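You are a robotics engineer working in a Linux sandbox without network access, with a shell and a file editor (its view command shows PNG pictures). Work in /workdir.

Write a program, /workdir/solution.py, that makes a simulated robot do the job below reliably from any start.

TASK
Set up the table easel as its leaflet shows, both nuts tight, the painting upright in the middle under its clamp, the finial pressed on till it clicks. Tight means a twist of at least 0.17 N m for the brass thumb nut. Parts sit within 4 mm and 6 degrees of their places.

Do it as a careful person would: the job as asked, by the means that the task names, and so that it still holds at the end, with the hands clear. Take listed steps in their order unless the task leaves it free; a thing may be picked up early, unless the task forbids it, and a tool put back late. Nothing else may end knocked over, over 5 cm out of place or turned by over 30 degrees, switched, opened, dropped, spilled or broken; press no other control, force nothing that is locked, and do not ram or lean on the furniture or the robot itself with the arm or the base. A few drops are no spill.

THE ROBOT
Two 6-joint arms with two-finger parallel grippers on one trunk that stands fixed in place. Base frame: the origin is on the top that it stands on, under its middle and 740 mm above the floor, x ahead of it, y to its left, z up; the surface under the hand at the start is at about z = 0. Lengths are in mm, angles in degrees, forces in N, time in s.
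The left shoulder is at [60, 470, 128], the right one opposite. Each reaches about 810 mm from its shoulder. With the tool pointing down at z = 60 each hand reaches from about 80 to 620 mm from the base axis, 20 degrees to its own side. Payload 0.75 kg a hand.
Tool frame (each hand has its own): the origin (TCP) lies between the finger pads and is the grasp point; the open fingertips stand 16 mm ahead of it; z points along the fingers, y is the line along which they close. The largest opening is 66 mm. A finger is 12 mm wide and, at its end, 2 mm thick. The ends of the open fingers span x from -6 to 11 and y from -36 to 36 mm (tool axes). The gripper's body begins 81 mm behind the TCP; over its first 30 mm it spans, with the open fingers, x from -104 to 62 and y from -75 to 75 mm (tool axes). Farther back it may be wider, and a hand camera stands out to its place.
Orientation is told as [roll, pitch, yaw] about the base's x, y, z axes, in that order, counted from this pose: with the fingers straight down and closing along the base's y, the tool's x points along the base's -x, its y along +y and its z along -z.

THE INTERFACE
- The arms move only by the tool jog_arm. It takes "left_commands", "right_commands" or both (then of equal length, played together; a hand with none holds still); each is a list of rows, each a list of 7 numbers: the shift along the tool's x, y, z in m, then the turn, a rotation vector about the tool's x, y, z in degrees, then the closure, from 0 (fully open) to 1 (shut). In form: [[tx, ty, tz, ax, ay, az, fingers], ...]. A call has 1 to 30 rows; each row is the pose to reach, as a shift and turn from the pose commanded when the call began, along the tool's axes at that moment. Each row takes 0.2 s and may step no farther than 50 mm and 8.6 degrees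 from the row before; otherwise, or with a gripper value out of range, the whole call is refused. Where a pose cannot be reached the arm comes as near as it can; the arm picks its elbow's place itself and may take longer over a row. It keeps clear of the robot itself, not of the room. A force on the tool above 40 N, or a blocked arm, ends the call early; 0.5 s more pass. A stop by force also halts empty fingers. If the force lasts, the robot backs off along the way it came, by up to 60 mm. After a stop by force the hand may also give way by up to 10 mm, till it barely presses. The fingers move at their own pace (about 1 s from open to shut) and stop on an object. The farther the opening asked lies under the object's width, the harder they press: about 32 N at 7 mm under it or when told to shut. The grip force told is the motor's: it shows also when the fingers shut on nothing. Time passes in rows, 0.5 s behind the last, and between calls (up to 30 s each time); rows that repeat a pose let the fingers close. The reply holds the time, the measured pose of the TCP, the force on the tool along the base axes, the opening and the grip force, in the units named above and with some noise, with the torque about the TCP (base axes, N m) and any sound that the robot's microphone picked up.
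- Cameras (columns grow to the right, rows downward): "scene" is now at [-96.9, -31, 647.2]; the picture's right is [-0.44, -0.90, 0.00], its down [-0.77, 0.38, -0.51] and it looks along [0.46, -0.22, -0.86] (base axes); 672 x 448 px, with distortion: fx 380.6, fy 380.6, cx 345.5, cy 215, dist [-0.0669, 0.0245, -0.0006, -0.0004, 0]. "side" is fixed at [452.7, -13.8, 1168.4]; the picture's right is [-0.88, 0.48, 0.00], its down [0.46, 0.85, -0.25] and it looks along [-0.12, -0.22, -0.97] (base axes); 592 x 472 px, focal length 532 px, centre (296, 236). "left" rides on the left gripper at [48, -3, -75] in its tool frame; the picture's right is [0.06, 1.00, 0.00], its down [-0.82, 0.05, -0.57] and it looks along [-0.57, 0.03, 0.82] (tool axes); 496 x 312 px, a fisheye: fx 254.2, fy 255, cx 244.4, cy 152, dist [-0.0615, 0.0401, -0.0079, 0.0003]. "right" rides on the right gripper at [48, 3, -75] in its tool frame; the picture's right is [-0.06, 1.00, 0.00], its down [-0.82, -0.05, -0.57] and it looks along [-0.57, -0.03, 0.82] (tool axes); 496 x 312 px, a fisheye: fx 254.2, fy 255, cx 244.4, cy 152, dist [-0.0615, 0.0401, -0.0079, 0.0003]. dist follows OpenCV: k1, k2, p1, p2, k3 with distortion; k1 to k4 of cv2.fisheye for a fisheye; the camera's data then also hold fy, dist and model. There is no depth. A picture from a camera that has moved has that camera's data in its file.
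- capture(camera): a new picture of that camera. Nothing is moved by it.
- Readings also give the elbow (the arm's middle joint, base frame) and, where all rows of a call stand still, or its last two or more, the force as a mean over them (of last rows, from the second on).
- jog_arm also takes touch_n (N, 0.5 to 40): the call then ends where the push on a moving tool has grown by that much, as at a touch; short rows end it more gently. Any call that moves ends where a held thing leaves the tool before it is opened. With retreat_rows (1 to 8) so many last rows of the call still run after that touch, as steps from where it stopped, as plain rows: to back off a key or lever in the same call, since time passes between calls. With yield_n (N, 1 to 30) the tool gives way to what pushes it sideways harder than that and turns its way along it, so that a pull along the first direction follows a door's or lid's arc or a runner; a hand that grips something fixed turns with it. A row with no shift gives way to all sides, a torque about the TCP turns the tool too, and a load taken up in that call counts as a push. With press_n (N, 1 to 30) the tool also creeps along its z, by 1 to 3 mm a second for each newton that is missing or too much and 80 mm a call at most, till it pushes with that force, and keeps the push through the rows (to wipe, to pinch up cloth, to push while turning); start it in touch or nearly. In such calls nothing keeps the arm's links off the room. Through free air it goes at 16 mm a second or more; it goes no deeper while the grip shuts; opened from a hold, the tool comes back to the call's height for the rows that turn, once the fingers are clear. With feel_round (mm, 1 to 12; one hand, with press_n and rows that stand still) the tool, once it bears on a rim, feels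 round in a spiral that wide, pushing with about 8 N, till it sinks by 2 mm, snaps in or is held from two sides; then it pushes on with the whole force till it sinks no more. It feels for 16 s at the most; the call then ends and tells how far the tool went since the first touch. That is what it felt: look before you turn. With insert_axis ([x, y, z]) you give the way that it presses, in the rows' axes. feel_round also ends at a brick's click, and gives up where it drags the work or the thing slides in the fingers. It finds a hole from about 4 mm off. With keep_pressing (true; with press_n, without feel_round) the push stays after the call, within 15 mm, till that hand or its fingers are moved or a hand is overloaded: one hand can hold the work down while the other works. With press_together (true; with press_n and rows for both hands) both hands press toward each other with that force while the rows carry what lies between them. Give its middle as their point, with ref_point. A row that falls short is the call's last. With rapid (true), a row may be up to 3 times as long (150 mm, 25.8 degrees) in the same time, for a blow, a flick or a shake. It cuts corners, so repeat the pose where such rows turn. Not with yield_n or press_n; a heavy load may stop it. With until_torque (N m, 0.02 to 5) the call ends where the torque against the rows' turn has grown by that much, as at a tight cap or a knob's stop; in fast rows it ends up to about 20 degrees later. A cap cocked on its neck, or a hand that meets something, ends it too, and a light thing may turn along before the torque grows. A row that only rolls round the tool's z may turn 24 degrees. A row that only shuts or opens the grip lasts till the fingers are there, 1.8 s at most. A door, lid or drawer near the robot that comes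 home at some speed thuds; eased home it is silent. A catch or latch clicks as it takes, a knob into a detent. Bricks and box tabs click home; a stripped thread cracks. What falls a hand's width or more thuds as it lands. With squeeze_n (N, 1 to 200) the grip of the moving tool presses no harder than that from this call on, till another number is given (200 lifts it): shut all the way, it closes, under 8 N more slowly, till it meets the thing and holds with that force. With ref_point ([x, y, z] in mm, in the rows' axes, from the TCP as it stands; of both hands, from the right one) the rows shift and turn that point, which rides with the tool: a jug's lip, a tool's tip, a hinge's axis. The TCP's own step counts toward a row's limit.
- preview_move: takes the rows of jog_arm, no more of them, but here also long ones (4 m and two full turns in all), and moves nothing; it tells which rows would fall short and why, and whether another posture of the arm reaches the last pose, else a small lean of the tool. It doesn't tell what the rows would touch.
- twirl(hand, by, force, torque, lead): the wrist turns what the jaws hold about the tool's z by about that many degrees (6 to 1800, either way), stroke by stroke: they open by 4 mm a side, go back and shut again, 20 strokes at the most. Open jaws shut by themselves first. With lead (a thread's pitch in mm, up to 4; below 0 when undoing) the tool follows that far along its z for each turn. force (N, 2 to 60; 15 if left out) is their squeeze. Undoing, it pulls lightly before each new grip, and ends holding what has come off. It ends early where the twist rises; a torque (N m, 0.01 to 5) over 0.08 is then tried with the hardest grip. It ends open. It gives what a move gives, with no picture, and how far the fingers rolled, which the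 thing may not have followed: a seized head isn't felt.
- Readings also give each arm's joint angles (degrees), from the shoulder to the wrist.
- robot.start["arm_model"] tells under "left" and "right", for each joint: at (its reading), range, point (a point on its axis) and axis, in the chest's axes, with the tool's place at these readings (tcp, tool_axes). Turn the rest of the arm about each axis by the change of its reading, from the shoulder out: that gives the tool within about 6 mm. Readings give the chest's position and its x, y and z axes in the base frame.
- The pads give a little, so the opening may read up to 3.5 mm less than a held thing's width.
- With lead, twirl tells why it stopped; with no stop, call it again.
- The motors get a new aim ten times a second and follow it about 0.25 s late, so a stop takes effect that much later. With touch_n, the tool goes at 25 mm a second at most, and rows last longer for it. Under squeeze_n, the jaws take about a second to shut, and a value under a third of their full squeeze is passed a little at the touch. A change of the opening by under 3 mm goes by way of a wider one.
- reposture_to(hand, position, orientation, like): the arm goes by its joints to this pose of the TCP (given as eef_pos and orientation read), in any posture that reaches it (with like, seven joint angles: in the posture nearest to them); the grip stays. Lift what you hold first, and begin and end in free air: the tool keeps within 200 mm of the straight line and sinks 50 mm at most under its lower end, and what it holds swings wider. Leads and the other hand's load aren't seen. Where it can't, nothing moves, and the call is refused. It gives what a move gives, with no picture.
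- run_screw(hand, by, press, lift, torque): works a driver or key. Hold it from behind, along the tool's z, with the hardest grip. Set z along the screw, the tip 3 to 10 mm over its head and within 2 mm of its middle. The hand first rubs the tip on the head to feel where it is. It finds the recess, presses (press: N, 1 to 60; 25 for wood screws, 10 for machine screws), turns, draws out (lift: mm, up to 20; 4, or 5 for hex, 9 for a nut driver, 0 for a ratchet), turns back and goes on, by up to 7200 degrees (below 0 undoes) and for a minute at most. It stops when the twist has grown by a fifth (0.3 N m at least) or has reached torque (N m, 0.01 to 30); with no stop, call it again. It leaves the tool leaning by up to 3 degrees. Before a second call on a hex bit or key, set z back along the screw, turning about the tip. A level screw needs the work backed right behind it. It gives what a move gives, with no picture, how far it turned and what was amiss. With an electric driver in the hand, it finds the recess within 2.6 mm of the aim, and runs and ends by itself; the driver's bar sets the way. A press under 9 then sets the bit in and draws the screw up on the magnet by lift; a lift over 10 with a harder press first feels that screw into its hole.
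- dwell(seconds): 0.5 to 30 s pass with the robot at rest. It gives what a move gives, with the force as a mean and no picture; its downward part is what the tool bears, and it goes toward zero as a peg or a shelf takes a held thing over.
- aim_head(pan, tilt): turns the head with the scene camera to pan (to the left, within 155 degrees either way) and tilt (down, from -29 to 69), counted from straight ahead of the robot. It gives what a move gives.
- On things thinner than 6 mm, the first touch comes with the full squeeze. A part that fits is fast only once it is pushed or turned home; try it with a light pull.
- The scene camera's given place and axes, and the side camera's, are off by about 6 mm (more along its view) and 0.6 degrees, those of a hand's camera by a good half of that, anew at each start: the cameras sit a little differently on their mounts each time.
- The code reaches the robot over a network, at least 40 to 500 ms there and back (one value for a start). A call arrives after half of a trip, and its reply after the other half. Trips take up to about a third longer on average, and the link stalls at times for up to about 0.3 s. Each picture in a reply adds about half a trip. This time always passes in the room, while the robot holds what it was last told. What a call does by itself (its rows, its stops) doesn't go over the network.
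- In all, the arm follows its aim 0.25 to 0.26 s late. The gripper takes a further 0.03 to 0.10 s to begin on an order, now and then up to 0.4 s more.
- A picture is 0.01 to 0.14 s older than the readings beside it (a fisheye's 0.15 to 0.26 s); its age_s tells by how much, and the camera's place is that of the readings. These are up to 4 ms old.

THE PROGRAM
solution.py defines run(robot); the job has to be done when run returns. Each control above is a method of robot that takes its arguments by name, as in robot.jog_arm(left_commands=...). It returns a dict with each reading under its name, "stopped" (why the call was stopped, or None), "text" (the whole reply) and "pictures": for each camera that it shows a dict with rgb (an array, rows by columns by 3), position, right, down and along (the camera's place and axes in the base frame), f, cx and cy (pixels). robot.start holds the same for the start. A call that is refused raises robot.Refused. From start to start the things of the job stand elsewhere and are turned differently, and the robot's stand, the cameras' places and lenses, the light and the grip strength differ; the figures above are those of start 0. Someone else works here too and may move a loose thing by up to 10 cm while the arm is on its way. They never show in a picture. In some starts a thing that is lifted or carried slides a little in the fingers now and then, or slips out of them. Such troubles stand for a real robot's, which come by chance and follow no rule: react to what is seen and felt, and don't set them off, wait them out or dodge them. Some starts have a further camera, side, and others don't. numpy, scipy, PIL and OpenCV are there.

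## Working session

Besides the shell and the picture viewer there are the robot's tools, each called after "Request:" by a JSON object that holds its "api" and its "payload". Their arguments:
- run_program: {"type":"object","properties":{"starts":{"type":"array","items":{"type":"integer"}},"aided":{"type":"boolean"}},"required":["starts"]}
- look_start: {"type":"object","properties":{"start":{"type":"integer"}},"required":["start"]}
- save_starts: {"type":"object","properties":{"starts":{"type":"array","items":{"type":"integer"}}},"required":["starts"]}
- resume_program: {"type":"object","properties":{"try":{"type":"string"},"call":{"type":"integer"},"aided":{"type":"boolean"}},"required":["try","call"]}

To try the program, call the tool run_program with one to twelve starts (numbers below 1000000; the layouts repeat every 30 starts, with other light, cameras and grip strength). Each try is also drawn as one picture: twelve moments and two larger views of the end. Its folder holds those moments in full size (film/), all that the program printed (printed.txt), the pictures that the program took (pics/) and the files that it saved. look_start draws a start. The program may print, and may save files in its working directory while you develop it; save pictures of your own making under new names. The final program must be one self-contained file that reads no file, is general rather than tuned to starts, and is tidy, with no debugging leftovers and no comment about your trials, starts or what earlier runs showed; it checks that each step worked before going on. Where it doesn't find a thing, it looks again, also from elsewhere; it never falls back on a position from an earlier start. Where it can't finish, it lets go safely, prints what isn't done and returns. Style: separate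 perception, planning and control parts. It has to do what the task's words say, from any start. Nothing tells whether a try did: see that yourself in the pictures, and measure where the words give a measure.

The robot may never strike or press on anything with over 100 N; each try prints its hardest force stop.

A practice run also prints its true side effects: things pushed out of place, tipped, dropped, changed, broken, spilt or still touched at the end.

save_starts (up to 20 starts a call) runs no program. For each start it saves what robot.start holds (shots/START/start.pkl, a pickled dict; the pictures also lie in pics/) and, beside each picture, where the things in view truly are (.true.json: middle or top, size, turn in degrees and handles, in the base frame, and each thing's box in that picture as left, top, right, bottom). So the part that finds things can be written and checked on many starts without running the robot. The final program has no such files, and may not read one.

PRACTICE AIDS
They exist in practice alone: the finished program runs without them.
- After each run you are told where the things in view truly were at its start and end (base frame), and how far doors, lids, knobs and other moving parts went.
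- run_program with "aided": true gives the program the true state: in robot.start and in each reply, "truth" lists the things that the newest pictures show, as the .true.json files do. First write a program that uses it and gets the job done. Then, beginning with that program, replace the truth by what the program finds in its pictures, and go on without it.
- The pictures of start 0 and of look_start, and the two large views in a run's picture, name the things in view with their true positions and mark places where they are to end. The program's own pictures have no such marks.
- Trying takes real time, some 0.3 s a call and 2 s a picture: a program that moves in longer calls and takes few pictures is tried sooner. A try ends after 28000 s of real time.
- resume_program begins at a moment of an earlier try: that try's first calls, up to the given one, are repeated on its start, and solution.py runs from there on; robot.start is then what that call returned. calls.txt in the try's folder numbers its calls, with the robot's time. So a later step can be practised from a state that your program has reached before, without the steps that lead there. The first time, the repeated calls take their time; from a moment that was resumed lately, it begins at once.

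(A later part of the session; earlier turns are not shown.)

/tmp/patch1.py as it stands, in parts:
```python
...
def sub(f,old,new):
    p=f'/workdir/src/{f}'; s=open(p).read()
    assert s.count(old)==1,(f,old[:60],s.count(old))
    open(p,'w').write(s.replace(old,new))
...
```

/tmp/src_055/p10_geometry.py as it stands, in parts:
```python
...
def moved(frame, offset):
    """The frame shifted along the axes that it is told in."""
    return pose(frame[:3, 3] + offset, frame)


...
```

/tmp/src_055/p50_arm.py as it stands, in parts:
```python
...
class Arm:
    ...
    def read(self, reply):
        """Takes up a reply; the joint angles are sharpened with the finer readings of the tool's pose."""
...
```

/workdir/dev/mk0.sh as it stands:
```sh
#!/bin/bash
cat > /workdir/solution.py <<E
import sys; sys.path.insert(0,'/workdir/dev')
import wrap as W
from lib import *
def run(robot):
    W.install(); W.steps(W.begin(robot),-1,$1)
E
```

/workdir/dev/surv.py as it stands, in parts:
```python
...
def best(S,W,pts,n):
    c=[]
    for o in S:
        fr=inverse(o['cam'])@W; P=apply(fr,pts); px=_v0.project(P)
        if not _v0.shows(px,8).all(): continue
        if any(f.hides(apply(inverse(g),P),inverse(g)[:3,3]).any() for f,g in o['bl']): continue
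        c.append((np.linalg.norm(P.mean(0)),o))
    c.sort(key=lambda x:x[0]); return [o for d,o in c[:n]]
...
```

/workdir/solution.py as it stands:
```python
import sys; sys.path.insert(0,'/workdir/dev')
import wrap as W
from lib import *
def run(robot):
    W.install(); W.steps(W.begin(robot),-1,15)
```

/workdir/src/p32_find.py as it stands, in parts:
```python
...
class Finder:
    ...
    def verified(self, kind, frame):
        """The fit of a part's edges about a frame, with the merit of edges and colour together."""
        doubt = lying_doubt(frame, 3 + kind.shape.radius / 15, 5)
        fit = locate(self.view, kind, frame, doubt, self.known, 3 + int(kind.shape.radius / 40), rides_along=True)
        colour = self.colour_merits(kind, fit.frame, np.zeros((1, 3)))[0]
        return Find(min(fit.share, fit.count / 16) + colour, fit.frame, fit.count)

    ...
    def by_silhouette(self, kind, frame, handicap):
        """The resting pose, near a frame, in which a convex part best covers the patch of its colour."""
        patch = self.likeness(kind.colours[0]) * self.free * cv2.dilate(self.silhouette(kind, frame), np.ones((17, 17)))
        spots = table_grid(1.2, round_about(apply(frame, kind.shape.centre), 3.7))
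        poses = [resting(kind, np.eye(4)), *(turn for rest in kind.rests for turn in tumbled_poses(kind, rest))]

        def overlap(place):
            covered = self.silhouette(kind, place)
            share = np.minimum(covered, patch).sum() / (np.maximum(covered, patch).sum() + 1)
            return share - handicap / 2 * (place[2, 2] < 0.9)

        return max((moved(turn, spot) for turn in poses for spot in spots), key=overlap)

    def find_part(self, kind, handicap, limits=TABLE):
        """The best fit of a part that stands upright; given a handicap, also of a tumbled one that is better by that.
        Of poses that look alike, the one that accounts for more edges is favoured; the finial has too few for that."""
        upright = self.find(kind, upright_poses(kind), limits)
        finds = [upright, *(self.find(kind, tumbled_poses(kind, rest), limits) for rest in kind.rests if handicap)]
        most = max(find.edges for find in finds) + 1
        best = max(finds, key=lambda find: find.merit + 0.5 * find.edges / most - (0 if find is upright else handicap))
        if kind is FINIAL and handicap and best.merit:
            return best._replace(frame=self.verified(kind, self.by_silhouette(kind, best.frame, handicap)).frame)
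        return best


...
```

View /workdir/v/a.png

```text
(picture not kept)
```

```bash
cd /workdir && cat src/p37_room.py
```

```text
# ----------------------------------------------------------------------------
# Perception: what stands where
# ----------------------------------------------------------------------------
OTHER_KIT = Bulk.of([(150, 700), (290, 700), (0, 85)], [(350, 700), (245, 290), (0, 85)])
# The back wall, the head with its pole and foot, the other kit's end of the table, and the arms' pedestals.
FIXTURES = Bulk.joined([Bulk.of([(720, 900), (-900, 900), (0, 1200)], [(-50, 50), (-50, 50), (0, 35)],
                                [(-150, 26), (-40, 40), (0, 900)], [(-200, 20), (-130, 110), (560, 900)]),
                        OTHER_KIT, *(PEDESTAL_BULK.at(pose(shoulder)) for shoulder in SHOULDER.values())])
WALL_FOOT = Wires([[(x, 0, 0), (x + 100, 0, 0)] for x in range(-200, 300, 100)])


class Room:
    """The fixtures, the things on the table, and by their names the parts of the easel as far as it is built."""

    FOUND = 1.25
    # The handicaps of tumbled poses: for a part that has only gone from its place, and for one that has fallen.
    MISLAID, FALLEN = 0.25, 0.04

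    def __init__(self):
        self.things, self.easel, self.mistakes, self.handicaps = [], {}, [], {}
        self.wall, self.wall_margin = lying(250, -680, 0), 25.0

    @property
    def fixtures(self):
        return Bulk.joined([FIXTURES, Bulk.of([(-900, 700), (-300, self.wall_margin), (0, 1200)]).at(self.wall)])

    def others(self, *but):
        return [thing for thing in self.things if thing not in but]

    def of_kind(self, kind):
        return [thing for thing in self.things if thing.kind is kind]

    def missing(self):
        """The kinds of the kit's parts whose place isn't known, large ones first."""
        wanted = collections.Counter(step.kind for step in STEPS)
        wanted.subtract(thing.kind for thing in self.things)
        return sorted(wanted.elements(), key=lambda kind: -np.prod(kind.shape.high - kind.shape.low))

    def empty_places(self, kind):
        """The holders' places for a kind of part that nothing is known to stand in, each with its holder."""
        places = [(holder.frame @ place, holder) for holder in self.things
                  for part, place in CONTENTS.get(holder.kind, ()) if part is kind]
        taken = [thing.frame[:3, 3] for thing in self.things if thing.kind.grasps]
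        return [(frame, holder) for frame, holder in places
                if all(np.linalg.norm(foot - frame[:3, 3]) > 20 for foot in taken)]

    def leaning_places(self):
        """The ways to put a brush into an empty wide hole of the rack, each with the rack."""
        return [(hole @ lean, rack) for hole, rack in self.empty_places(POST) for lean in LEANS]

    def move(self, thing, frame):
        """Notes a thing's new frame; what stands in or on it goes along."""
        for rider in self.things:
            if rider.holder is thing:
                rider.frame = frame @ inverse(thing.frame) @ rider.frame
        thing.frame = frame

    def shift_all(self, offset):
        """Corrects all that was seen from the head by the same offset, and tells it."""
        self.wall = moved(self.wall, offset)
        for thing in self.things:
            thing.frame = moved(thing.frame, offset)
        return offset

    def note(self, finder, kind, frame, holder=None):
        thing = Thing(kind, frame, holder)
        self.things.append(thing)
        finder.add(thing)
        return thing

    def attach(self, thing, step):
        """Notes that a part is on the easel."""
        thing.step, thing.holder = step, self.easel["base"]
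        self.easel[step.name] = thing
        self.handicaps.pop(thing.kind, None)

    def detach(self, thing):
        del self.easel[thing.step.name]
        thing.step = thing.holder = None

    def forget(self, thing):
        """Notes that a part isn't where it was thought to be."""
        self.things.remove(thing)
        self.mistakes.append(thing)
        if thing.step:
            self.detach(thing)
            self.handicaps[thing.kind] = self.FALLEN

    def lose(self, thing):
        """Notes that a part has left the fingers, and may lie on any side."""
        self.things.remove(thing)
        self.handicaps[thing.kind] = self.FALLEN

    def doubt(self, place, radius):
        """Notes that what stands on the table round a place has to be looked at anew."""
        for thing in self.things:
            away = np.linalg.norm(thing.frame[:2, 3] - place[:2]) - thing.kind.shape.radius
            if thing.holder is None and away < radius:
                thing.is_rough = thing.kind is not LEAFLET

    def furnish(self, finder):
        """Finds the base, the rack, the painting on its stand and the leaflet; tells whether all are known now."""
        facing = [spin(Z, yaw) for yaw in range(-130, -49, 5)]
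        for kind, looks, poses in ((BASE, BASE, upright_poses(BASE)), (RACK, FULL_RACK, upright_poses(FULL_RACK)),
                                   (STAND, FULL_STAND, facing), (LEAFLET, LEAFLET, facing)):
            found = Find(0.0, None) if self.of_kind(kind) else finder.find(looks, poses)
            if found.merit > self.FOUND - 0.15:
                thing = self.note(finder, kind, found.frame)
                for part, place in CONTENTS.get(kind, ()):
                    self.note(finder, part, found.frame @ place, thing)
                if kind is BASE:
                    self.easel["base"], thing.step = thing, BASE_STEP
        return all(self.of_kind(kind) for kind in (BASE, RACK, STAND, LEAFLET))

    def search(self, finder):
        """Notes the missing parts that show. A find counts less where one was mistaken before."""
        for kind in self.missing():
            if self.search_holders(finder, kind):
                continue
            found = finder.find_part(kind, self.handicaps.get(kind))
            if found.merit > self.FOUND:
                mistakes = sum(is_alike(kind, old.frame, found.frame) for old in self.mistakes if old.kind is kind)
                if found.merit - 0.15 * mistakes > self.FOUND:
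                    self.note(finder, kind, found.frame)

    def question(self, view):
        """Notes a loose thing anew if it looks more like a missing part than like the one that it was taken for."""
        for thing in [thing for thing in self.things if thing.is_loose]:
            kinds = [kind for kind in dict.fromkeys(self.missing()) if kind is not thing.kind]
            finder = Finder(view, OTHER_KIT) if kinds else None
            if finder and finder.shown(thing.kind, thing.frame, self.others(thing))[1] > 0.8:
                finder.add(*self.others(thing))
                limits = round_about(thing.middle, 15)
                finds = [(finder.find_part(kind, self.handicaps.get(kind), limits), kind) for kind in kinds]
                found, kind = max(finds, key=lambda pair: pair[0].merit)
                if found.merit > max(self.FOUND, finder.verified(thing.kind, thing.frame).merit + 0.1):
                    self.forget(thing)
                    self.note(finder, kind, found.frame)

    def search_holders(self, finder, kind):
        """Notes a missing part if it shows in the rack or on the stand; tells whether it did."""
        places = self.empty_places(kind)
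        if kind.shape is BRUSH_SHAPE:
            places += [(at_rest(spot), rack) for spot, rack in self.leaning_places()]
        matches = [(*self.match(finder, Thing(kind, frame), [frame], 4, 2), holder) for frame, holder in places]
        matches = [(fit, holder) for fit, colour, holder in matches
                   if colour > 0.2 and fit.share > 0.7 and fit.count > 30]
        if matches:
            fit, holder = max(matches, key=lambda match: match[0].evidence)
            self.note(finder, kind, fit.frame, holder)
        return bool(matches)

    def match(self, finder, thing, frames, across, yaw):
        """The best fit of a thing about some frames, and how much of it has its colour there."""
        others = self.others(thing)
        fits = (locate(finder.view, thing.kind, frame, lying_doubt(frame, across, yaw), others, 6) for frame in frames)
        fit = max(fits, key=lambda fit: fit.evidence)
        return fit, finder.colour_share(thing.kind, fit.frame, others)

    def confirm(self, finder, thing, is_near=False):
        """Measures a thing anew in a hand's view; tells whether it showed about where it was thought to be."""
        if thing.kind in self.handicaps and thing.is_loose and not is_near:
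            found = finder.find_part(thing.kind, self.handicaps[thing.kind], round_about(thing.middle, 25))
            thing.frame = found.frame if found.merit > self.FOUND - 0.15 else thing.frame
        yaws = MISTAKABLE.get(thing.kind, (0,)) if thing.is_rough and thing.frame[2, 2] > 0.9 else (0,)
        fit, colour = self.match(finder, thing, [thing.frame @ spin(Z, yaw) for yaw in yaws],
                                 *((2, 2) if is_near else (10, 7) if thing.is_rough else (5, 4)))
        fewest = 35 if colour < 0.2 and thing.holder is None else 12
        if fit.count < fewest or fit.share < 0.66 - 0.36 * colour:
            return False
        self.move(thing, fit.frame)
        thing.is_rough = False
        return True

    def follow(self, finder, thing):
        """Finds the base, the rack or the stand anew, as it may have been pushed aside with what it holds."""
        finder = Finder(finder.view, OTHER_KIT)
        finder.add(*(other for other in self.others(thing) if other.holder is not thing))
        is_full = thing.kind is STAND and any(painting.holder is thing for painting in self.of_kind(PAINTING))
        poses = [spin(Z, yaw_of(thing.frame) + yaw) for yaw in range(-40, 41, 5)]
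        found = finder.find(FULL_STAND if is_full else thing.kind, poses, round_about(thing.middle, 140))
        if found.merit > self.FOUND:
            self.move(thing, found.frame)
            self.confirm(finder, thing)

    def refresh(self, finder):
        """Measures the things in doubt that a hand's view shows well; forgets loose parts that are gone."""
        for thing in [thing for thing in self.things if thing.is_rough]:
            _, share = finder.shown(thing.kind, thing.frame, self.others(thing))
            if share > (0.8 if thing.kind.grasps else 0.25) and not self.confirm(finder, thing):
                if thing.kind in (BASE, RACK, STAND):
                    self.follow(finder, thing)
                elif thing.is_loose:
                    self.forget(thing)

    def measure_wall(self, view):
        """Measures the side wall's foot more closely, if that hasn't been done and the view shows it."""
        if self.wall_margin < 10:
            return
        to_camera = inverse(view.pose)
        blockers = view.blockers + [(thing.kind.shape, to_camera @ thing.frame) for thing in self.things]
        fit = search_shape(view, WALL_FOOT, to_camera @ self.wall, spreads(0.1, 15, 0.1, 0.1, 0.1, 1), blockers)
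        if fit.share > 0.58 and fit.count > 50:
            self.wall, self.wall_margin = view.pose @ fit.frame, 8.0 if fit.share > 0.8 else 11.0

    def measure_base(self, view, doubt):
        """Finds the base anew in a picture, and with it all that stands on it; tells whether it showed.
        If much of it should have shown and didn't, it is in doubt."""
        base = self.easel["base"]
        fit = locate(view, BASE, lying(*base.frame[:2, 3], yaw_of(base.frame)), doubt, self.others(base))
        if fit.share < 0.55 or fit.count < 60 and fit.evidence < 15:
            base.is_rough |= 0 < fit.share < 0.4 and fit.count / fit.share > 200
            return False
        self.move(base, fit.frame)
        base.is_rough = False
        return True

    def measure_guides(self, view, guides, doubt, shows_base):
        """Measures how some parts on the easel stand, as far as a picture shows them.
        Those that rest on both posts lie level; the mast's dowel hardly stands out from it."""
        for guide in guides:
            freedom = spreads(1, 1, 1, 1, 0.05 if guide.kind in (LEDGE, RAIL) else 1, 1)
            fit = locate(view, guide.kind, guide.frame, doubt * freedom, self.others(guide), rides_along=shows_base)
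            if fit.share > 0.6 and fit.count > 12 or guide.kind is MAST and fit.share > 0.5 and fit.count > 24:
                guide.frame = fit.frame
```

```bash
cd /workdir && python3 - <<'EOF'
exec(open('/tmp/patch1.py').read())
sub('p32_find.py','''        """The resting pose, near a frame, in which a convex part best covers the patch of its colour."""''',
'''        """The resting pose, near a frame, in which a convex part covers the patch of its colour well, else the frame."""''')
sub('p32_find.py','''        return max((moved(turn, spot) for turn in poses for spot in spots), key=overlap)
''','''        best = max((moved(turn, spot) for turn in poses for spot in spots), key=overlap)
        return self.verified(kind, best).frame if overlap(best) > 0.8 else frame
''')
sub('p32_find.py','''frame=self.verified(kind, self.by_silhouette(kind, best.frame, handicap)).frame)''','''frame=self.by_silhouette(kind, best.frame, handicap))''')
sub('p32_find.py','''in which a convex part covers the patch of its colour well, else the frame."""''','''in which a convex part just covers the patch of its colour; else the frame."""''')
sub('p32_find.py','''The resting pose, near a frame, in which a convex''','''A resting pose near a frame in which a convex''')
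sub('p32_find.py','''Of poses that look alike, the one that accounts for more edges is favoured; the finial has too few for that."""''','''Of poses that look alike, the one that accounts for more edges is favoured; the finial has too few for it."""''')
EOF
python3 dev/t_fin.py | cut -c1-8; awk 'length>120{print FILENAME": "FNR}' src/*.py; time python3 dev/t_plan.py 2>&1 | tail -40 | cut -c1-200
```

```text
688 U U 
690 U U 
726 L L 
728 L L 
730 L L 
764 L L 
781 U U 
783 U U 
800 L L 
0  6s
1 red(R):10.6/0 10s
2  6s
3 pai:4.1/-20 4s
4 pai:4.5/-28 7s
5  10s
6  6s
7 pai:4.0/-20 5s
8  5s
9 pai:6.7/-28 4s
10 pai(L):6.4/54 6s
11 pai:4.8/-28 6s
12  7s
13 col(narrow):10.0/28 5s
14 pai(L):6.3/54 5s
15  5s
16  6s
17 pai:5.5/-28 6s
18 pai(L):8.0/66 7s
19 red(R):10.3/0 pai(L)(R):9.0/-12 16s
20  4s
21 pai:4.6/-28 4s
22  4s
23  5s
24  5s
25  4s
26 red(R):10.0/0 pai:4.5/-20 12s
27 pai:7.1/66 6s
28  6s
29 pai(L):6.8/54 5s
real	3m9.218s
user	3m9.175s
sys	0m0.066s
```

```bash
cd /workdir && dev/mk0.sh 15 && rm -rf /tmp/src_056 && cp -r src /tmp/src_056 && df -h /workdir | tail -1
```

```text
/dev/vda        252G   30G   52G  37% /
```

Request:
{"api": "run_program", "payload": {"starts": [601,610,617,629,604,607,608,611,619,621,623,625]}}

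```text
start 601: the program ran to its end; ended at 1202 s after 673 calls; force stops 0; side effects: none; picture: runs/056_start601/film.png
truly, at the start (base frame, mm): easel base middle [242.0, -230.0, 28.0], turned -90.0 degrees; easel post middle [336.0, -410.0, 84.0], turned -84.0 degrees; square collar middle [392.0, -129.0, 11.0], turned -105.0 degrees; easel post middle [390.0, -405.0, 84.0], turned -84.0 degrees; square collar middle [375.0, -31.0, 11.0], turned -89.0 degrees; canvas ledge middle [181.0, 13.0, 8.0], turned -99.0 degrees; head rail middle [308.0, 8.0, 7.0], turned -89.0 degrees; easel mast middle [445.0, -399.0, 106.0], turned -84.0 degrees; tulip painting middle [454.0, -27.0, 83.0], turned -107.0 degrees; canvas clamp middle [376.0, 73.0, 10.0], turned -113.0 degrees; water dipper middle [398.0, -504.0, 19.0], turned -84.0 degrees; short round brush middle [241.0, -420.0, 70.0], turned -84.0 degrees; short round brush middle [286.0, -415.0, 70.0], turned -84.0 degrees; brass thumb nut middle [294.0, -526.0, 7.0], turned -27.0 degrees; brass thumb nut middle [175.0, -471.0, 7.0], turned 9.0 degrees; wooden finial middle [348.0, -482.0, 11.0], turned 0.0 degrees
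truly, at the end (base frame, mm): easel base middle [242.0, -230.0, 28.0], turned -90.0 degrees; easel post middle [274.0, -180.0, 105.0], turned -2.0 degrees; square collar middle [267.0, -180.0, 63.0], turned -91.0 degrees; easel post middle [274.0, -280.0, 105.0], turned -91.0 degrees; square collar middle [267.0, -280.0, 63.0], turned -90.0 degrees; canvas ledge middle [259.0, -230.0, 83.0], turned -90.0 degrees; head rail middle [285.0, -230.0, 162.0], turned -90.0 degrees; easel mast middle [288.0, -230.0, 177.0], turned 90.0 degrees; tulip painting middle [263.0, -230.0, 161.0], turned -90.0 degrees; canvas clamp middle [287.0, -230.0, 237.0], turned -90.0 degrees; water dipper middle [189.0, -154.0, 31.0], turned 50.0 degrees; short round brush middle [181.0, -297.0, 70.0], turned -16.0 degrees; short round brush middle [206.0, -326.0, 70.0], turned 143.0 degrees; brass thumb nut middle [287.0, -180.0, 176.0], turned -16.0 degrees; brass thumb nut middle [287.0, -280.0, 176.0], turned 89.0 degrees; wooden finial middle [306.0, -230.0, 276.0], turned 61.0 degrees
cpu 117

start 610: the program ran to its end; ended at 1227 s after 657 calls; force stops 0; side effects: none; picture: runs/056_start610/film.png
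truly, at the start (base frame, mm): easel base middle [333.0, -156.0, 28.0], turned -88.0 degrees; easel post middle [237.0, -355.0, 84.0], turned -83.0 degrees; square collar middle [455.0, -37.0, 11.0], turned -103.0 degrees; easel post middle [292.0, -348.0, 84.0], turned -83.0 degrees; square collar middle [355.0, 75.0, 11.0], turned -82.0 degrees; canvas ledge middle [113.0, -43.0, 8.0], turned -87.0 degrees; head rail middle [266.0, 72.0, 7.0], turned -120.0 degrees; easel mast middle [346.0, -342.0, 106.0], turned -83.0 degrees; tulip painting middle [520.0, 58.0, 83.0], turned -79.0 degrees; canvas clamp middle [375.0, 167.0, 10.0], turned -56.0 degrees; water dipper middle [441.0, -429.0, 19.0], turned -88.0 degrees; short round brush middle [143.0, -366.0, 70.0], turned -83.0 degrees; short round brush middle [188.0, -360.0, 70.0], turned -83.0 degrees; brass thumb nut middle [236.0, -463.0, 7.0], turned -12.0 degrees; brass thumb nut middle [298.0, -475.0, 7.0], turned 13.0 degrees; wooden finial middle [426.0, -319.0, 11.0], turned 0.0 degrees
truly, at the end (base frame, mm): easel base middle [333.0, -156.0, 28.0], turned -88.0 degrees; easel post middle [367.0, -205.0, 105.0], turned -89.0 degrees; square collar middle [355.0, -105.0, 63.0], turned -178.0 degrees; easel post middle [363.0, -105.0, 105.0], turned -88.0 degrees; square collar middle [359.0, -205.0, 63.0], turned -88.0 degrees; canvas ledge middle [350.0, -155.0, 83.0], turned -88.0 degrees; head rail middle [376.0, -154.0, 162.0], turned -88.0 degrees; easel mast middle [379.0, -154.0, 177.0], turned -88.0 degrees; tulip painting middle [355.0, -155.0, 161.0], turned -88.0 degrees; canvas clamp middle [379.0, -154.0, 236.0], turned -88.0 degrees; water dipper middle [277.0, -83.0, 31.0],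 turned 93.0 degrees; short round brush middle [274.0, -226.0, 70.0], turned 49.0 degrees; short round brush middle [300.0, -253.0, 70.0], turned 89.0 degrees; brass thumb nut middle [380.0, -204.0, 176.0], turned 35.0 degrees; brass thumb nut middle [376.0, -104.0, 176.0], turned -128.0 degrees; wooden finial middle [398.0, -153.0, 276.0], turned -36.0 degrees
cpu 85

start 617: the program ran to its end; ended at 1114 s after 676 calls; force stops 0; side effects: none; picture: runs/056_start617/film.png
truly, at the start (base frame, mm): easel base middle [275.0, -161.0, 28.0], turned -93.0 degrees; easel post middle [220.0, -359.0, 84.0], turned -88.0 degrees; square collar middle [371.0, 7.0, 11.0], turned -89.0 degrees; easel post middle [275.0, -357.0, 84.0], turned -88.0 degrees; square collar middle [426.0, -54.0, 11.0], turned -59.0 degrees; canvas ledge middle [119.0, -28.0, 8.0], turned -86.0 degrees; head rail middle [283.0, 45.0, 7.0], turned -119.0 degrees; easel mast middle [330.0, -356.0, 106.0], turned -88.0 degrees; tulip painting middle [464.0, 71.0, 83.0], turned -103.0 degrees; canvas clamp middle [273.0, 155.0, 10.0], turned -66.0 degrees; water dipper middle [424.0, -369.0, 19.0], turned -117.0 degrees; short round brush middle [125.0, -362.0, 70.0], turned -88.0 degrees; short round brush middle [170.0, -361.0, 70.0], turned -88.0 degrees; brass thumb nut middle [286.0, -474.0, 7.0], turned 2.0 degrees; brass thumb nut middle [185.0, -431.0, 7.0], turned -31.0 degrees; wooden finial middle [347.0, -434.0, 11.0], turned -28.0 degrees
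truly, at the end (base frame, mm): easel base middle [275.0, -161.0, 28.0], turned -93.0 degrees; easel post middle [304.0, -212.0, 105.0], turned -5.0 degrees; square collar middle [303.0, -112.0, 63.0], turned -94.0 degrees; easel post middle [310.0, -113.0, 105.0], turned -4.0 degrees; square collar middle [297.0, -212.0, 63.0], turned 176.0 degrees; canvas ledge middle [292.0, -161.0, 83.0], turned -93.0 degrees; head rail middle [318.0, -163.0, 162.0], turned -93.0 degrees; easel mast middle [321.0, -163.0, 177.0], turned 87.0 degrees; tulip painting middle [297.0, -162.0, 161.0], turned -94.0 degrees; canvas clamp middle [321.0, -163.0, 236.0], turned -93.0 degrees; water dipper middle [227.0, -82.0, 31.0], turned 106.0 degrees; short round brush middle [211.0, -225.0, 70.0], turned -64.0 degrees; short round brush middle [233.0, -254.0, 70.0], turned 98.0 degrees; brass thumb nut middle [323.0, -114.0, 176.0], turned -45.0 degrees; brass thumb nut middle [317.0, -213.0, 176.0], turned 108.0 degrees; wooden finial middle [341.0, -164.0, 276.0], turned -104.0 degrees
cpu 87

start 629: the program ran to its end; ended at 1229 s after 711 calls; force stops 0; side effects: none; picture: runs/056_start629/film.png
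truly, at the start (base frame, mm): easel base middle [273.0, -167.0, 28.0], turned -82.0 degrees; easel post middle [245.0, -358.0, 84.0], turned -86.0 degrees; square collar middle [426.0, -55.0, 11.0], turned -60.0 degrees; easel post middle [300.0, -354.0, 84.0], turned -86.0 degrees; square collar middle [400.0, 8.0, 11.0], turned -103.0 degrees; canvas ledge middle [135.0, 59.0, 8.0], turned -92.0 degrees; head rail middle [301.0, 55.0, 7.0], turned -107.0 degrees; easel mast middle [354.0, -350.0, 106.0], turned -86.0 degrees; tulip painting middle [490.0, 85.0, 83.0], turned -68.0 degrees; canvas clamp middle [399.0, 136.0, 10.0], turned -77.0 degrees; water dipper middle [390.0, -489.0, 19.0], turned -101.0 degrees; short round brush middle [150.0, -365.0, 70.0], turned -86.0 degrees; short round brush middle [195.0, -362.0, 70.0], turned -86.0 degrees; brass thumb nut middle [216.0, -434.0, 7.0], turned 25.0 degrees; brass thumb nut middle [299.0, -477.0, 7.0], turned -35.0 degrees; wooden finial middle [429.0, -324.0, 11.0], turned -6.0 degrees
truly, at the end (base frame, mm): easel base middle [273.0, -167.0, 28.0], turned -82.0 degrees; easel post middle [312.0, -212.0, 105.0], turned 8.0 degrees; square collar middle [305.0, -213.0, 63.0], turned 8.0 degrees; easel post middle [298.0, -113.0, 105.0], turned -82.0 degrees; square collar middle [290.0, -114.0, 63.0], turned -172.0 degrees; canvas ledge middle [290.0, -164.0, 83.0], turned -82.0 degrees; head rail middle [316.0, -161.0, 162.0], turned -82.0 degrees; easel mast middle [320.0, -161.0, 177.0], turned -82.0 degrees; tulip painting middle [295.0, -162.0, 161.0], turned -82.0 degrees; canvas clamp middle [320.0, -161.0, 236.0], turned -82.0 degrees; water dipper middle [211.0, -100.0, 31.0], turned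 -69.0 degrees; short round brush middle [223.0, -243.0, 70.0], turned -45.0 degrees; short round brush middle [251.0, -267.0, 70.0], turned 104.0 degrees; brass thumb nut middle [326.0, -210.0, 176.0], turned 151.0 degrees; brass thumb nut middle [312.0, -111.0, 176.0], turned -157.0 degrees; wooden finial middle [339.0, -158.0, 276.0], turned 78.0 degrees
cpu 95

start 604: the program ran to its end; ended at 1052 s after 633 calls; force stops 0; side effects: none; picture: runs/056_start604/film.png
truly, at the start (base frame, mm): easel base middle [297.0, -220.0, 28.0], turned -80.0 degrees; easel post middle [325.0, -415.0, 84.0], turned -92.0 degrees; square collar middle [439.0, -135.0, 11.0], turned -114.0 degrees; easel post middle [380.0, -417.0, 84.0], turned -92.0 degrees; square collar middle [380.0, 22.0, 11.0], turned -56.0 degrees; canvas ledge middle [117.0, -40.0, 8.0], turned -78.0 degrees; head rail middle [316.0, 19.0, 7.0], turned -100.0 degrees; easel mast middle [435.0, -419.0, 106.0], turned -92.0 degrees; tulip painting middle [512.0, 2.0, 83.0], turned -111.0 degrees; canvas clamp middle [392.0, 115.0, 10.0], turned -111.0 degrees; water dipper middle [451.0, -490.0, 19.0], turned -74.0 degrees; short round brush middle [230.0, -411.0, 70.0], turned -92.0 degrees; short round brush middle [275.0, -413.0, 70.0], turned -92.0 degrees; brass thumb nut middle [148.0, -346.0, 7.0], turned 31.0 degrees; brass thumb nut middle [284.0, -521.0, 7.0], turned 4.0 degrees; wooden finial middle [359.0, -487.0, 11.0], turned -27.0 degrees
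truly, at the end (base frame, mm): easel base middle [297.0, -220.0, 28.0], turned -80.0 degrees; easel post middle [321.0, -165.0, 105.0], turned 100.0 degrees; square collar middle [330.0, -265.0, 63.0], turned -80.0 degrees; easel post middle [338.0, -264.0, 105.0], turned -81.0 degrees; square collar middle [313.0, -166.0, 63.0], turned -80.0 degrees; canvas ledge middle [314.0, -217.0, 83.0], turned -80.0 degrees; head rail middle [340.0, -213.0, 162.0], turned -80.0 degrees; easel mast middle [343.0, -212.0, 177.0], turned 100.0 degrees; tulip painting middle [320.0, -217.0, 161.0], turned -80.0 degrees; canvas clamp middle [344.0, -213.0, 236.0], turned -80.0 degrees; water dipper middle [232.0, -154.0, 31.0], turned 107.0 degrees; short round brush middle [249.0, -297.0, 70.0], turned -66.0 degrees; short round brush middle [277.0, -321.0, 70.0], turned 39.0 degrees; brass thumb nut middle [351.0, -261.0, 176.0], turned -146.0 degrees; brass thumb nut middle [334.0, -163.0, 176.0], turned -29.0 degrees; wooden finial middle [363.0, -209.0, 275.0], turned -97.0 degrees
cpu 80

start 607: the program ran to its end; ended at 982 s after 586 calls; force stops 0; side effects: none; picture: runs/056_start607/film.png
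truly, at the start (base frame, mm): easel base middle [310.0, -229.0, 28.0], turned -85.0 degrees; easel post middle [288.0, -401.0, 84.0], turned -89.0 degrees; square collar middle [436.0, -148.0, 11.0], turned -62.0 degrees; easel post middle [343.0, -400.0, 84.0], turned -89.0 degrees; square collar middle [331.0, -74.0, 11.0], turned -98.0 degrees; canvas ledge middle [217.0, 21.0, 8.0], turned -119.0 degrees; head rail middle [313.0, 39.0, 7.0], turned -90.0 degrees; easel mast middle [398.0, -399.0, 106.0], turned -89.0 degrees; tulip painting middle [462.0, -3.0, 83.0], turned -101.0 degrees; canvas clamp middle [380.0, 98.0, 10.0], turned -96.0 degrees; water dipper middle [433.0, -512.0, 19.0], turned -80.0 degrees; short round brush middle [193.0, -402.0, 70.0], turned -89.0 degrees; short round brush middle [238.0, -401.0, 70.0], turned -89.0 degrees; brass thumb nut middle [190.0, -507.0, 7.0], turned -25.0 degrees; brass thumb nut middle [260.0, -465.0, 7.0], turned -3.0 degrees; wooden finial middle [256.0, -506.0, 11.0], turned 11.0 degrees
truly, at the end (base frame, mm): easel base middle [310.0, -229.0, 28.0], turned -85.0 degrees; easel post middle [339.0, -177.0, 105.0], turned 94.0 degrees; square collar middle [339.0, -277.0, 63.0], turned -175.0 degrees; easel post middle [347.0, -276.0, 105.0], turned -86.0 degrees; square collar middle [331.0, -177.0, 63.0], turned -176.0 degrees; canvas ledge middle [328.0, -228.0, 83.0], turned -85.0 degrees; head rail middle [354.0, -226.0, 162.0], turned -85.0 degrees; easel mast middle [357.0, -226.0, 177.0], turned -85.0 degrees; tulip painting middle [333.0, -229.0, 161.0], turned -85.0 degrees; canvas clamp middle [358.0, -226.0, 236.0], turned -85.0 degrees; water dipper middle [252.0, -158.0, 31.0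], turned 81.0 degrees; short round brush middle [256.0, -302.0, 70.0], turned 57.0 degrees; short round brush middle [282.0, -328.0, 70.0], turned 65.0 degrees; brass thumb nut middle [352.0, -176.0, 176.0], turned -122.0 degrees; brass thumb nut middle [360.0, -275.0, 176.0], turned 175.0 degrees; wooden finial middle [377.0, -224.0, 275.0], turned -60.0 degrees
cpu 75

start 608: the program ran to its end; ended at 759 s after 326 calls; force stops 0; side effects: none; picture: runs/056_start608/film.png
truly, at the start (base frame, mm): easel base middle [329.0, -219.0, 28.0], turned -84.0 degrees; easel post middle [331.0, -403.0, 84.0], turned -87.0 degrees; square collar middle [341.0, 11.0, 11.0], turned -91.0 degrees; easel post middle [386.0, -401.0, 84.0], turned -87.0 degrees; square collar middle [374.0, -66.0, 11.0], turned -102.0 degrees; canvas ledge middle [120.0, -90.0, 8.0], turned -110.0 degrees; head rail middle [249.0, 8.0, 7.0], turned -102.0 degrees; easel mast middle [441.0, -398.0, 106.0], turned -87.0 degrees; tulip painting middle [467.0, 20.0, 83.0], turned -83.0 degrees; canvas clamp middle [355.0, 60.0, 10.0], turned -92.0 degrees; water dipper middle [421.0, -478.0, 19.0], turned -89.0 degrees; short round brush middle [236.0, -408.0, 70.0], turned -87.0 degrees; short round brush middle [281.0, -406.0, 70.0], turned -87.0 degrees; brass thumb nut middle [188.0, -493.0, 7.0], turned -29.0 degrees; brass thumb nut middle [237.0, -524.0, 7.0], turned -23.0 degrees; wooden finial middle [336.0, -508.0, 11.0], turned 6.0 degrees
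truly, at the end (base frame, mm): easel base middle [329.0, -219.0, 28.0], turned -84.0 degrees; easel post middle [356.0, -167.0, 105.0], turned 6.0 degrees; square collar middle [358.0, -267.0, 63.0], turned -174.0 degrees; easel post middle [367.0, -266.0, 105.0], turned -84.0 degrees; square collar middle [348.0, -167.0, 63.0], turned -175.0 degrees; canvas ledge middle [346.0, -217.0, 83.0], turned -84.0 degrees; head rail middle [373.0, -215.0, 162.0], turned -84.0 degrees; easel mast middle [440.0, -398.0, 106.0], turned -87.0 degrees; tulip painting middle [467.0, 20.0, 83.0], turned -83.0 degrees; canvas clamp middle [355.0, 60.0, 10.0], turned -92.0 degrees; water dipper middle [421.0, -478.0, 19.0], turned -89.0 degrees; short round brush middle [235.0, -408.0, 70.0], turned -87.0 degrees; short round brush middle [280.0, -406.0, 70.0], turned -87.0 degrees; brass thumb nut middle [150.0, -549.0, 7.0], turned -24.0 degrees; brass thumb nut middle [370.0, -165.0, 176.0], turned -127.0 degrees; wooden finial middle [336.0, -508.0, 11.0], turned 6.0 degrees
cpu 235

start 611: the program ran to its end; ended at 1141 s after 701 calls; force stops 0; side effects: none; picture: runs/056_start611/film.png
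truly, at the start (base frame, mm): easel base middle [276.0, -219.0, 28.0], turned -85.0 degrees; easel post middle [322.0, -414.0, 84.0], turned -87.0 degrees; square collar middle [455.0, -163.0, 11.0], turned -102.0 degrees; easel post middle [377.0, -411.0, 84.0], turned -87.0 degrees; square collar middle [333.0, -67.0, 11.0], turned -103.0 degrees; canvas ledge middle [220.0, 39.0, 8.0], turned -105.0 degrees; head rail middle [318.0, 39.0, 7.0], turned -98.0 degrees; easel mast middle [432.0, -409.0, 106.0], turned -87.0 degrees; tulip painting middle [504.0, 23.0, 83.0], turned -108.0 degrees; canvas clamp middle [387.0, 106.0, 10.0], turned -108.0 degrees; water dipper middle [419.0, -539.0, 19.0], turned -118.0 degrees; short round brush middle [228.0, -419.0, 70.0], turned -87.0 degrees; short round brush middle [273.0, -417.0, 70.0], turned -87.0 degrees; brass thumb nut middle [201.0, -486.0, 7.0], turned 17.0 degrees; brass thumb nut middle [261.0, -513.0, 7.0], turned -32.0 degrees; wooden finial middle [329.0, -492.0, 11.0], turned 12.0 degrees
truly, at the end (base frame, mm): easel base middle [276.0, -219.0, 28.0], turned -86.0 degrees; easel post middle [304.0, -167.0, 105.0], turned 3.0 degrees; square collar middle [304.0, -267.0, 63.0], turned -176.0 degrees; easel post middle [312.0, -266.0, 105.0], turned -87.0 degrees; square collar middle [296.0, -167.0, 63.0], turned -177.0 degrees; canvas ledge middle [293.0, -218.0, 83.0], turned -85.0 degrees; head rail middle [318.0, -216.0, 162.0], turned -85.0 degrees; easel mast middle [321.0, -215.0, 177.0], turned 95.0 degrees; tulip painting middle [297.0, -218.0, 161.0], turned -85.0 degrees; canvas clamp middle [321.0, -215.0, 237.0], turned -85.0 degrees; water dipper middle [218.0, -148.0, 31.0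], turned -41.0 degrees; short round brush middle [221.0, -291.0, 70.0], turned 50.0 degrees; short round brush middle [247.0, -318.0, 70.0], turned -84.0 degrees; brass thumb nut middle [324.0, -265.0, 176.0], turned -67.0 degrees; brass thumb nut middle [316.0, -166.0, 176.0], turned -13.0 degrees; wooden finial middle [340.0, -213.0, 276.0], turned -69.0 degrees
cpu 93

start 619: the program ran to its end; ended at 1530 s after 746 calls; force stops 0; side effects: none; picture: runs/056_start619/film.png
truly, at the start (base frame, mm): easel base middle [317.0, -223.0, 28.0], turned -95.0 degrees; easel post middle [348.0, -405.0, 84.0], turned -84.0 degrees; square collar middle [464.0, -84.0, 11.0], turned -93.0 degrees; easel post middle [403.0, -399.0, 84.0], turned -84.0 degrees; square collar middle [369.0, 13.0, 11.0], turned -94.0 degrees; canvas ledge middle [194.0, 27.0, 8.0], turned -94.0 degrees; head rail middle [318.0, -13.0, 7.0], turned -86.0 degrees; easel mast middle [457.0, -393.0, 106.0], turned -84.0 degrees; tulip painting middle [496.0, 48.0, 83.0], turned -67.0 degrees; canvas clamp middle [380.0, 97.0, 10.0], turned -102.0 degrees; water dipper middle [462.0, -491.0, 19.0], turned -64.0 degrees; short round brush middle [254.0, -415.0, 70.0], turned -84.0 degrees; short round brush middle [298.0, -410.0, 70.0], turned -84.0 degrees; brass thumb nut middle [135.0, -360.0, 7.0], turned -14.0 degrees; brass thumb nut middle [176.0, -445.0, 7.0], turned 4.0 degrees; wooden finial middle [252.0, -532.0, 11.0], turned 6.0 degrees
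truly, at the end (base frame, mm): easel base middle [317.0, -223.0, 28.0], turned -95.0 degrees; easel post middle [345.0, -276.0, 105.0], turned 174.0 degrees; square collar middle [337.0, -275.0, 63.0], turned -95.0 degrees; easel post middle [354.0, -176.0, 105.0], turned -6.0 degrees; square collar middle [347.0, -175.0, 63.0], turned -96.0 degrees; canvas ledge middle [335.0, -225.0, 83.0], turned -95.0 degrees; head rail middle [360.0, -227.0, 162.0], turned -95.0 degrees; easel mast middle [364.0, -227.0, 177.0], turned -95.0 degrees; tulip painting middle [339.0, -225.0, 161.0], turned -95.0 degrees; canvas clamp middle [364.0, -228.0, 236.0], turned -95.0 degrees; water dipper middle [273.0, -143.0, 31.0], turned 96.0 degrees; short round brush middle [251.0, -285.0, 70.0], turned -99.0 degrees; short round brush middle [272.0, -315.0, 70.0], turned 31.0 degrees; brass thumb nut middle [367.0, -177.0, 176.0], turned 47.0 degrees; brass thumb nut middle [358.0, -277.0, 176.0], turned 128.0 degrees; wooden finial middle [383.0, -229.0, 276.0], turned -97.0 degrees
cpu 126

start 621: the program ran to its end; ended at 1009 s after 591 calls; force stops 0; side effects: none; picture: runs/056_start621/film.png
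truly, at the start (base frame, mm): easel base middle [257.0, -223.0, 28.0], turned -97.0 degrees; easel post middle [325.0, -396.0, 84.0], turned -89.0 degrees; square collar middle [374.0, -59.0, 11.0], turned -99.0 degrees; easel post middle [380.0, -395.0, 84.0], turned -89.0 degrees; square collar middle [327.0, 13.0, 11.0], turned -105.0 degrees; canvas ledge middle [188.0, 31.0, 8.0], turned -79.0 degrees; head rail middle [270.0, 33.0, 7.0], turned -95.0 degrees; easel mast middle [435.0, -395.0, 106.0], turned -89.0 degrees; tulip painting middle [473.0, 25.0, 83.0], turned -101.0 degrees; canvas clamp middle [345.0, 107.0, 10.0], turned -114.0 degrees; water dipper middle [411.0, -499.0, 19.0], turned -71.0 degrees; short round brush middle [230.0, -397.0, 70.0], turned -89.0 degrees; short round brush middle [275.0, -396.0, 70.0], turned -89.0 degrees; brass thumb nut middle [196.0, -483.0, 7.0], turned 35.0 degrees; brass thumb nut middle [277.0, -481.0, 7.0], turned 17.0 degrees; wooden finial middle [334.0, -495.0, 11.0], turned -28.0 degrees
truly, at the end (base frame, mm): easel base middle [257.0, -223.0, 28.0], turned -97.0 degrees; easel post middle [295.0, -177.0, 105.0], turned -9.0 degrees; square collar middle [288.0, -177.0, 63.0], turned 172.0 degrees; easel post middle [283.0, -277.0, 105.0], turned -8.0 degrees; square collar middle [275.0, -276.0, 63.0], turned 173.0 degrees; canvas ledge middle [274.0, -225.0, 83.0], turned -97.0 degrees; head rail middle [300.0, -229.0, 162.0], turned -97.0 degrees; easel mast middle [303.0, -229.0, 177.0], turned 83.0 degrees; tulip painting middle [278.0, -225.0, 161.0], turned -98.0 degrees; canvas clamp middle [303.0, -229.0, 237.0], turned -97.0 degrees; water dipper middle [215.0, -141.0, 31.0], turned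 -65.0 degrees; short round brush middle [189.0, -283.0, 70.0], turned -90.0 degrees; short round brush middle [209.0, -314.0, 70.0], turned -172.0 degrees; brass thumb nut middle [295.0, -278.0, 176.0], turned -64.0 degrees; brass thumb nut middle [308.0, -179.0, 176.0], turned 16.0 degrees; wooden finial middle [321.0, -231.0, 276.0], turned -38.0 degrees
cpu 75

start 623: the program ran to its end; ended at 1223 s after 657 calls; force stops 0; side effects: none; picture: runs/056_start623/film.png
truly, at the start (base frame, mm): easel base middle [256.0, -171.0, 28.0], turned -82.0 degrees; easel post middle [239.0, -358.0, 84.0], turned -93.0 degrees; square collar middle [388.0, -10.0, 11.0], turned -115.0 degrees; easel post middle [294.0, -361.0, 84.0], turned -93.0 degrees; square collar middle [389.0, 82.0, 11.0], turned -60.0 degrees; canvas ledge middle [214.0, 72.0, 8.0], turned -91.0 degrees; head rail middle [285.0, 36.0, 7.0], turned -89.0 degrees; easel mast middle [349.0, -363.0, 106.0], turned -93.0 degrees; tulip painting middle [520.0, 45.0, 83.0], turned -104.0 degrees; canvas clamp middle [413.0, 163.0, 10.0], turned -75.0 degrees; water dipper middle [402.0, -459.0, 19.0], turned -96.0 degrees; short round brush middle [144.0, -354.0, 70.0], turned -93.0 degrees; short round brush middle [189.0, -356.0, 70.0], turned -93.0 degrees; brass thumb nut middle [209.0, -477.0, 7.0], turned -13.0 degrees; brass thumb nut middle [344.0, -477.0, 7.0], turned -9.0 degrees; wooden finial middle [430.0, -324.0, 11.0], turned 23.0 degrees
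truly, at the end (base frame, mm): easel base middle [283.0, -177.0, 28.0], turned -68.0 degrees; easel post middle [294.0, -119.0, 105.0], turned 22.0 degrees; square collar middle [325.0, -215.0, 63.0], turned -158.0 degrees; easel post middle [332.0, -211.0, 105.0], turned -68.0 degrees; square collar middle [287.0, -122.0, 63.0], turned -68.0 degrees; canvas ledge middle [299.0, -171.0, 83.0], turned -68.0 degrees; head rail middle [324.0, -161.0, 162.0], turned -68.0 degrees; easel mast middle [349.0, -363.0, 106.0], turned -93.0 degrees; tulip painting middle [520.0, 45.0, 83.0], turned -104.0 degrees; canvas clamp middle [413.0, 163.0, 10.0], turned -75.0 degrees; water dipper middle [408.0, -466.0, 19.0], turned -112.0 degrees; short round brush middle [144.0, -354.0, 70.0], turned -93.0 degrees; short round brush middle [189.0, -356.0, 70.0], turned -93.0 degrees; brass thumb nut middle [307.0, -114.0, 176.0], turned -109.0 degrees; brass thumb nut middle [346.0, -205.0, 176.0], turned 147.0 degrees; wooden finial middle [430.0, -324.0, 11.0], turned 23.0 degrees
cpu 92

start 625: the program ran to its end; ended at 1030 s after 657 calls; force stops 0; side effects: none; picture: runs/056_start625/film.png
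truly, at the start (base frame, mm): easel base middle [313.0, -214.0, 28.0], turned -98.0 degrees; easel post middle [358.0, -391.0, 84.0], turned -95.0 degrees; square collar middle [373.0, -41.0, 11.0], turned -81.0 degrees; easel post middle [413.0, -396.0, 84.0], turned -95.0 degrees; square collar middle [330.0, 18.0, 11.0], turned -120.0 degrees; canvas ledge middle [117.0, -58.0, 8.0], turned -110.0 degrees; head rail middle [245.0, 37.0, 7.0], turned -88.0 degrees; easel mast middle [468.0, -401.0, 106.0], turned -95.0 degrees; tulip painting middle [468.0, -26.0, 83.0], turned -84.0 degrees; canvas clamp middle [314.0, -47.0, 10.0], turned -95.0 degrees; water dipper middle [414.0, -495.0, 19.0], turned -117.0 degrees; short round brush middle [263.0, -383.0, 70.0], turned -95.0 degrees; short round brush middle [308.0, -387.0, 70.0], turned -95.0 degrees; brass thumb nut middle [191.0, -474.0, 7.0], turned -10.0 degrees; brass thumb nut middle [291.0, -517.0, 7.0], turned -18.0 degrees; wooden finial middle [344.0, -499.0, 11.0], turned -8.0 degrees
truly, at the end (base frame, mm): easel base middle [313.0, -214.0, 28.0], turned -97.0 degrees; easel post middle [351.0, -168.0, 105.0], turned -99.0 degrees; square collar middle [344.0, -167.0, 63.0], turned -99.0 degrees; easel post middle [338.0, -267.0, 105.0], turned -98.0 degrees; square collar middle [331.0, -266.0, 63.0], turned 173.0 degrees; canvas ledge middle [330.0, -216.0, 83.0], turned -97.0 degrees; head rail middle [355.0, -219.0, 162.0], turned -97.0 degrees; easel mast middle [358.0, -220.0, 177.0], turned 83.0 degrees; tulip painting middle [334.0, -217.0, 161.0], turned -97.0 degrees; canvas clamp middle [358.0, -220.0, 237.0], turned -97.0 degrees; water dipper middle [271.0, -132.0, 31.0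], turned 34.0 degrees; short round brush middle [244.0, -273.0, 70.0], turned -89.0 degrees; short round brush middle [264.0, -304.0, 70.0], turned 6.0 degrees; brass thumb nut middle [351.0, -269.0, 176.0], turned -128.0 degrees; brass thumb nut middle [364.0, -170.0, 176.0], turned -45.0 degrees; wooden finial middle [377.0, -223.0, 276.0], turned -105.0 degrees
cpu 78
```

```bash
cd /workdir && for s in 601 610 617 629 604 607 608 611 619 621 623 625; do echo "== $s"; grep -i "setback\|not done\|set up" runs/056_start$s/printed.txt runs/056_start$s/log.txt -h | cut -c1-150 | uniq | head -14; done
```

```text
== 601
[351 634s] SETBACK stopped in row 1 (right hand): the held thing left the tool; the commanded pose is now the measured one
== 610
== 617
== 629
[276 482s] SETBACK the nut isn't where it was seen
[524 907s] SETBACK the painting isn't where it was seen
== 604
== 607
== 608
[307 539s] SETBACK the nut isn't where it was seen
[309 542s] SETBACK no grasp was found
[313 592s] SETBACK no grasp was found
[315 617s] SETBACK no grasp was found
[317 639s] SETBACK no grasp was found
[320 688s] SETBACK the arm fell short
[320 688s] SETBACK no grasp was found
[323 712s] SETBACK no grasp was found
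[325 735s] SETBACK no grasp was found
== 611
== 619
[691 1409s] SETBACK the red brush isn't where it was seen
== 621
== 623
[233 413s] SETBACK stopped in row 11 (right hand): the held thing left the tool; the commanded pose is now the measured one
[330 579s] SETBACK no grasp was found
[475 876s] SETBACK the nut doesn't come tight
[519 956s] SETBACK the nut has left its stud
[631 1161s] SETBACK the nut has left its stud
[645 1191s] SETBACK the nut has left its stud
    raise Setback("the %s isn't seen on the easel" % thing.step.name)
== 625
```

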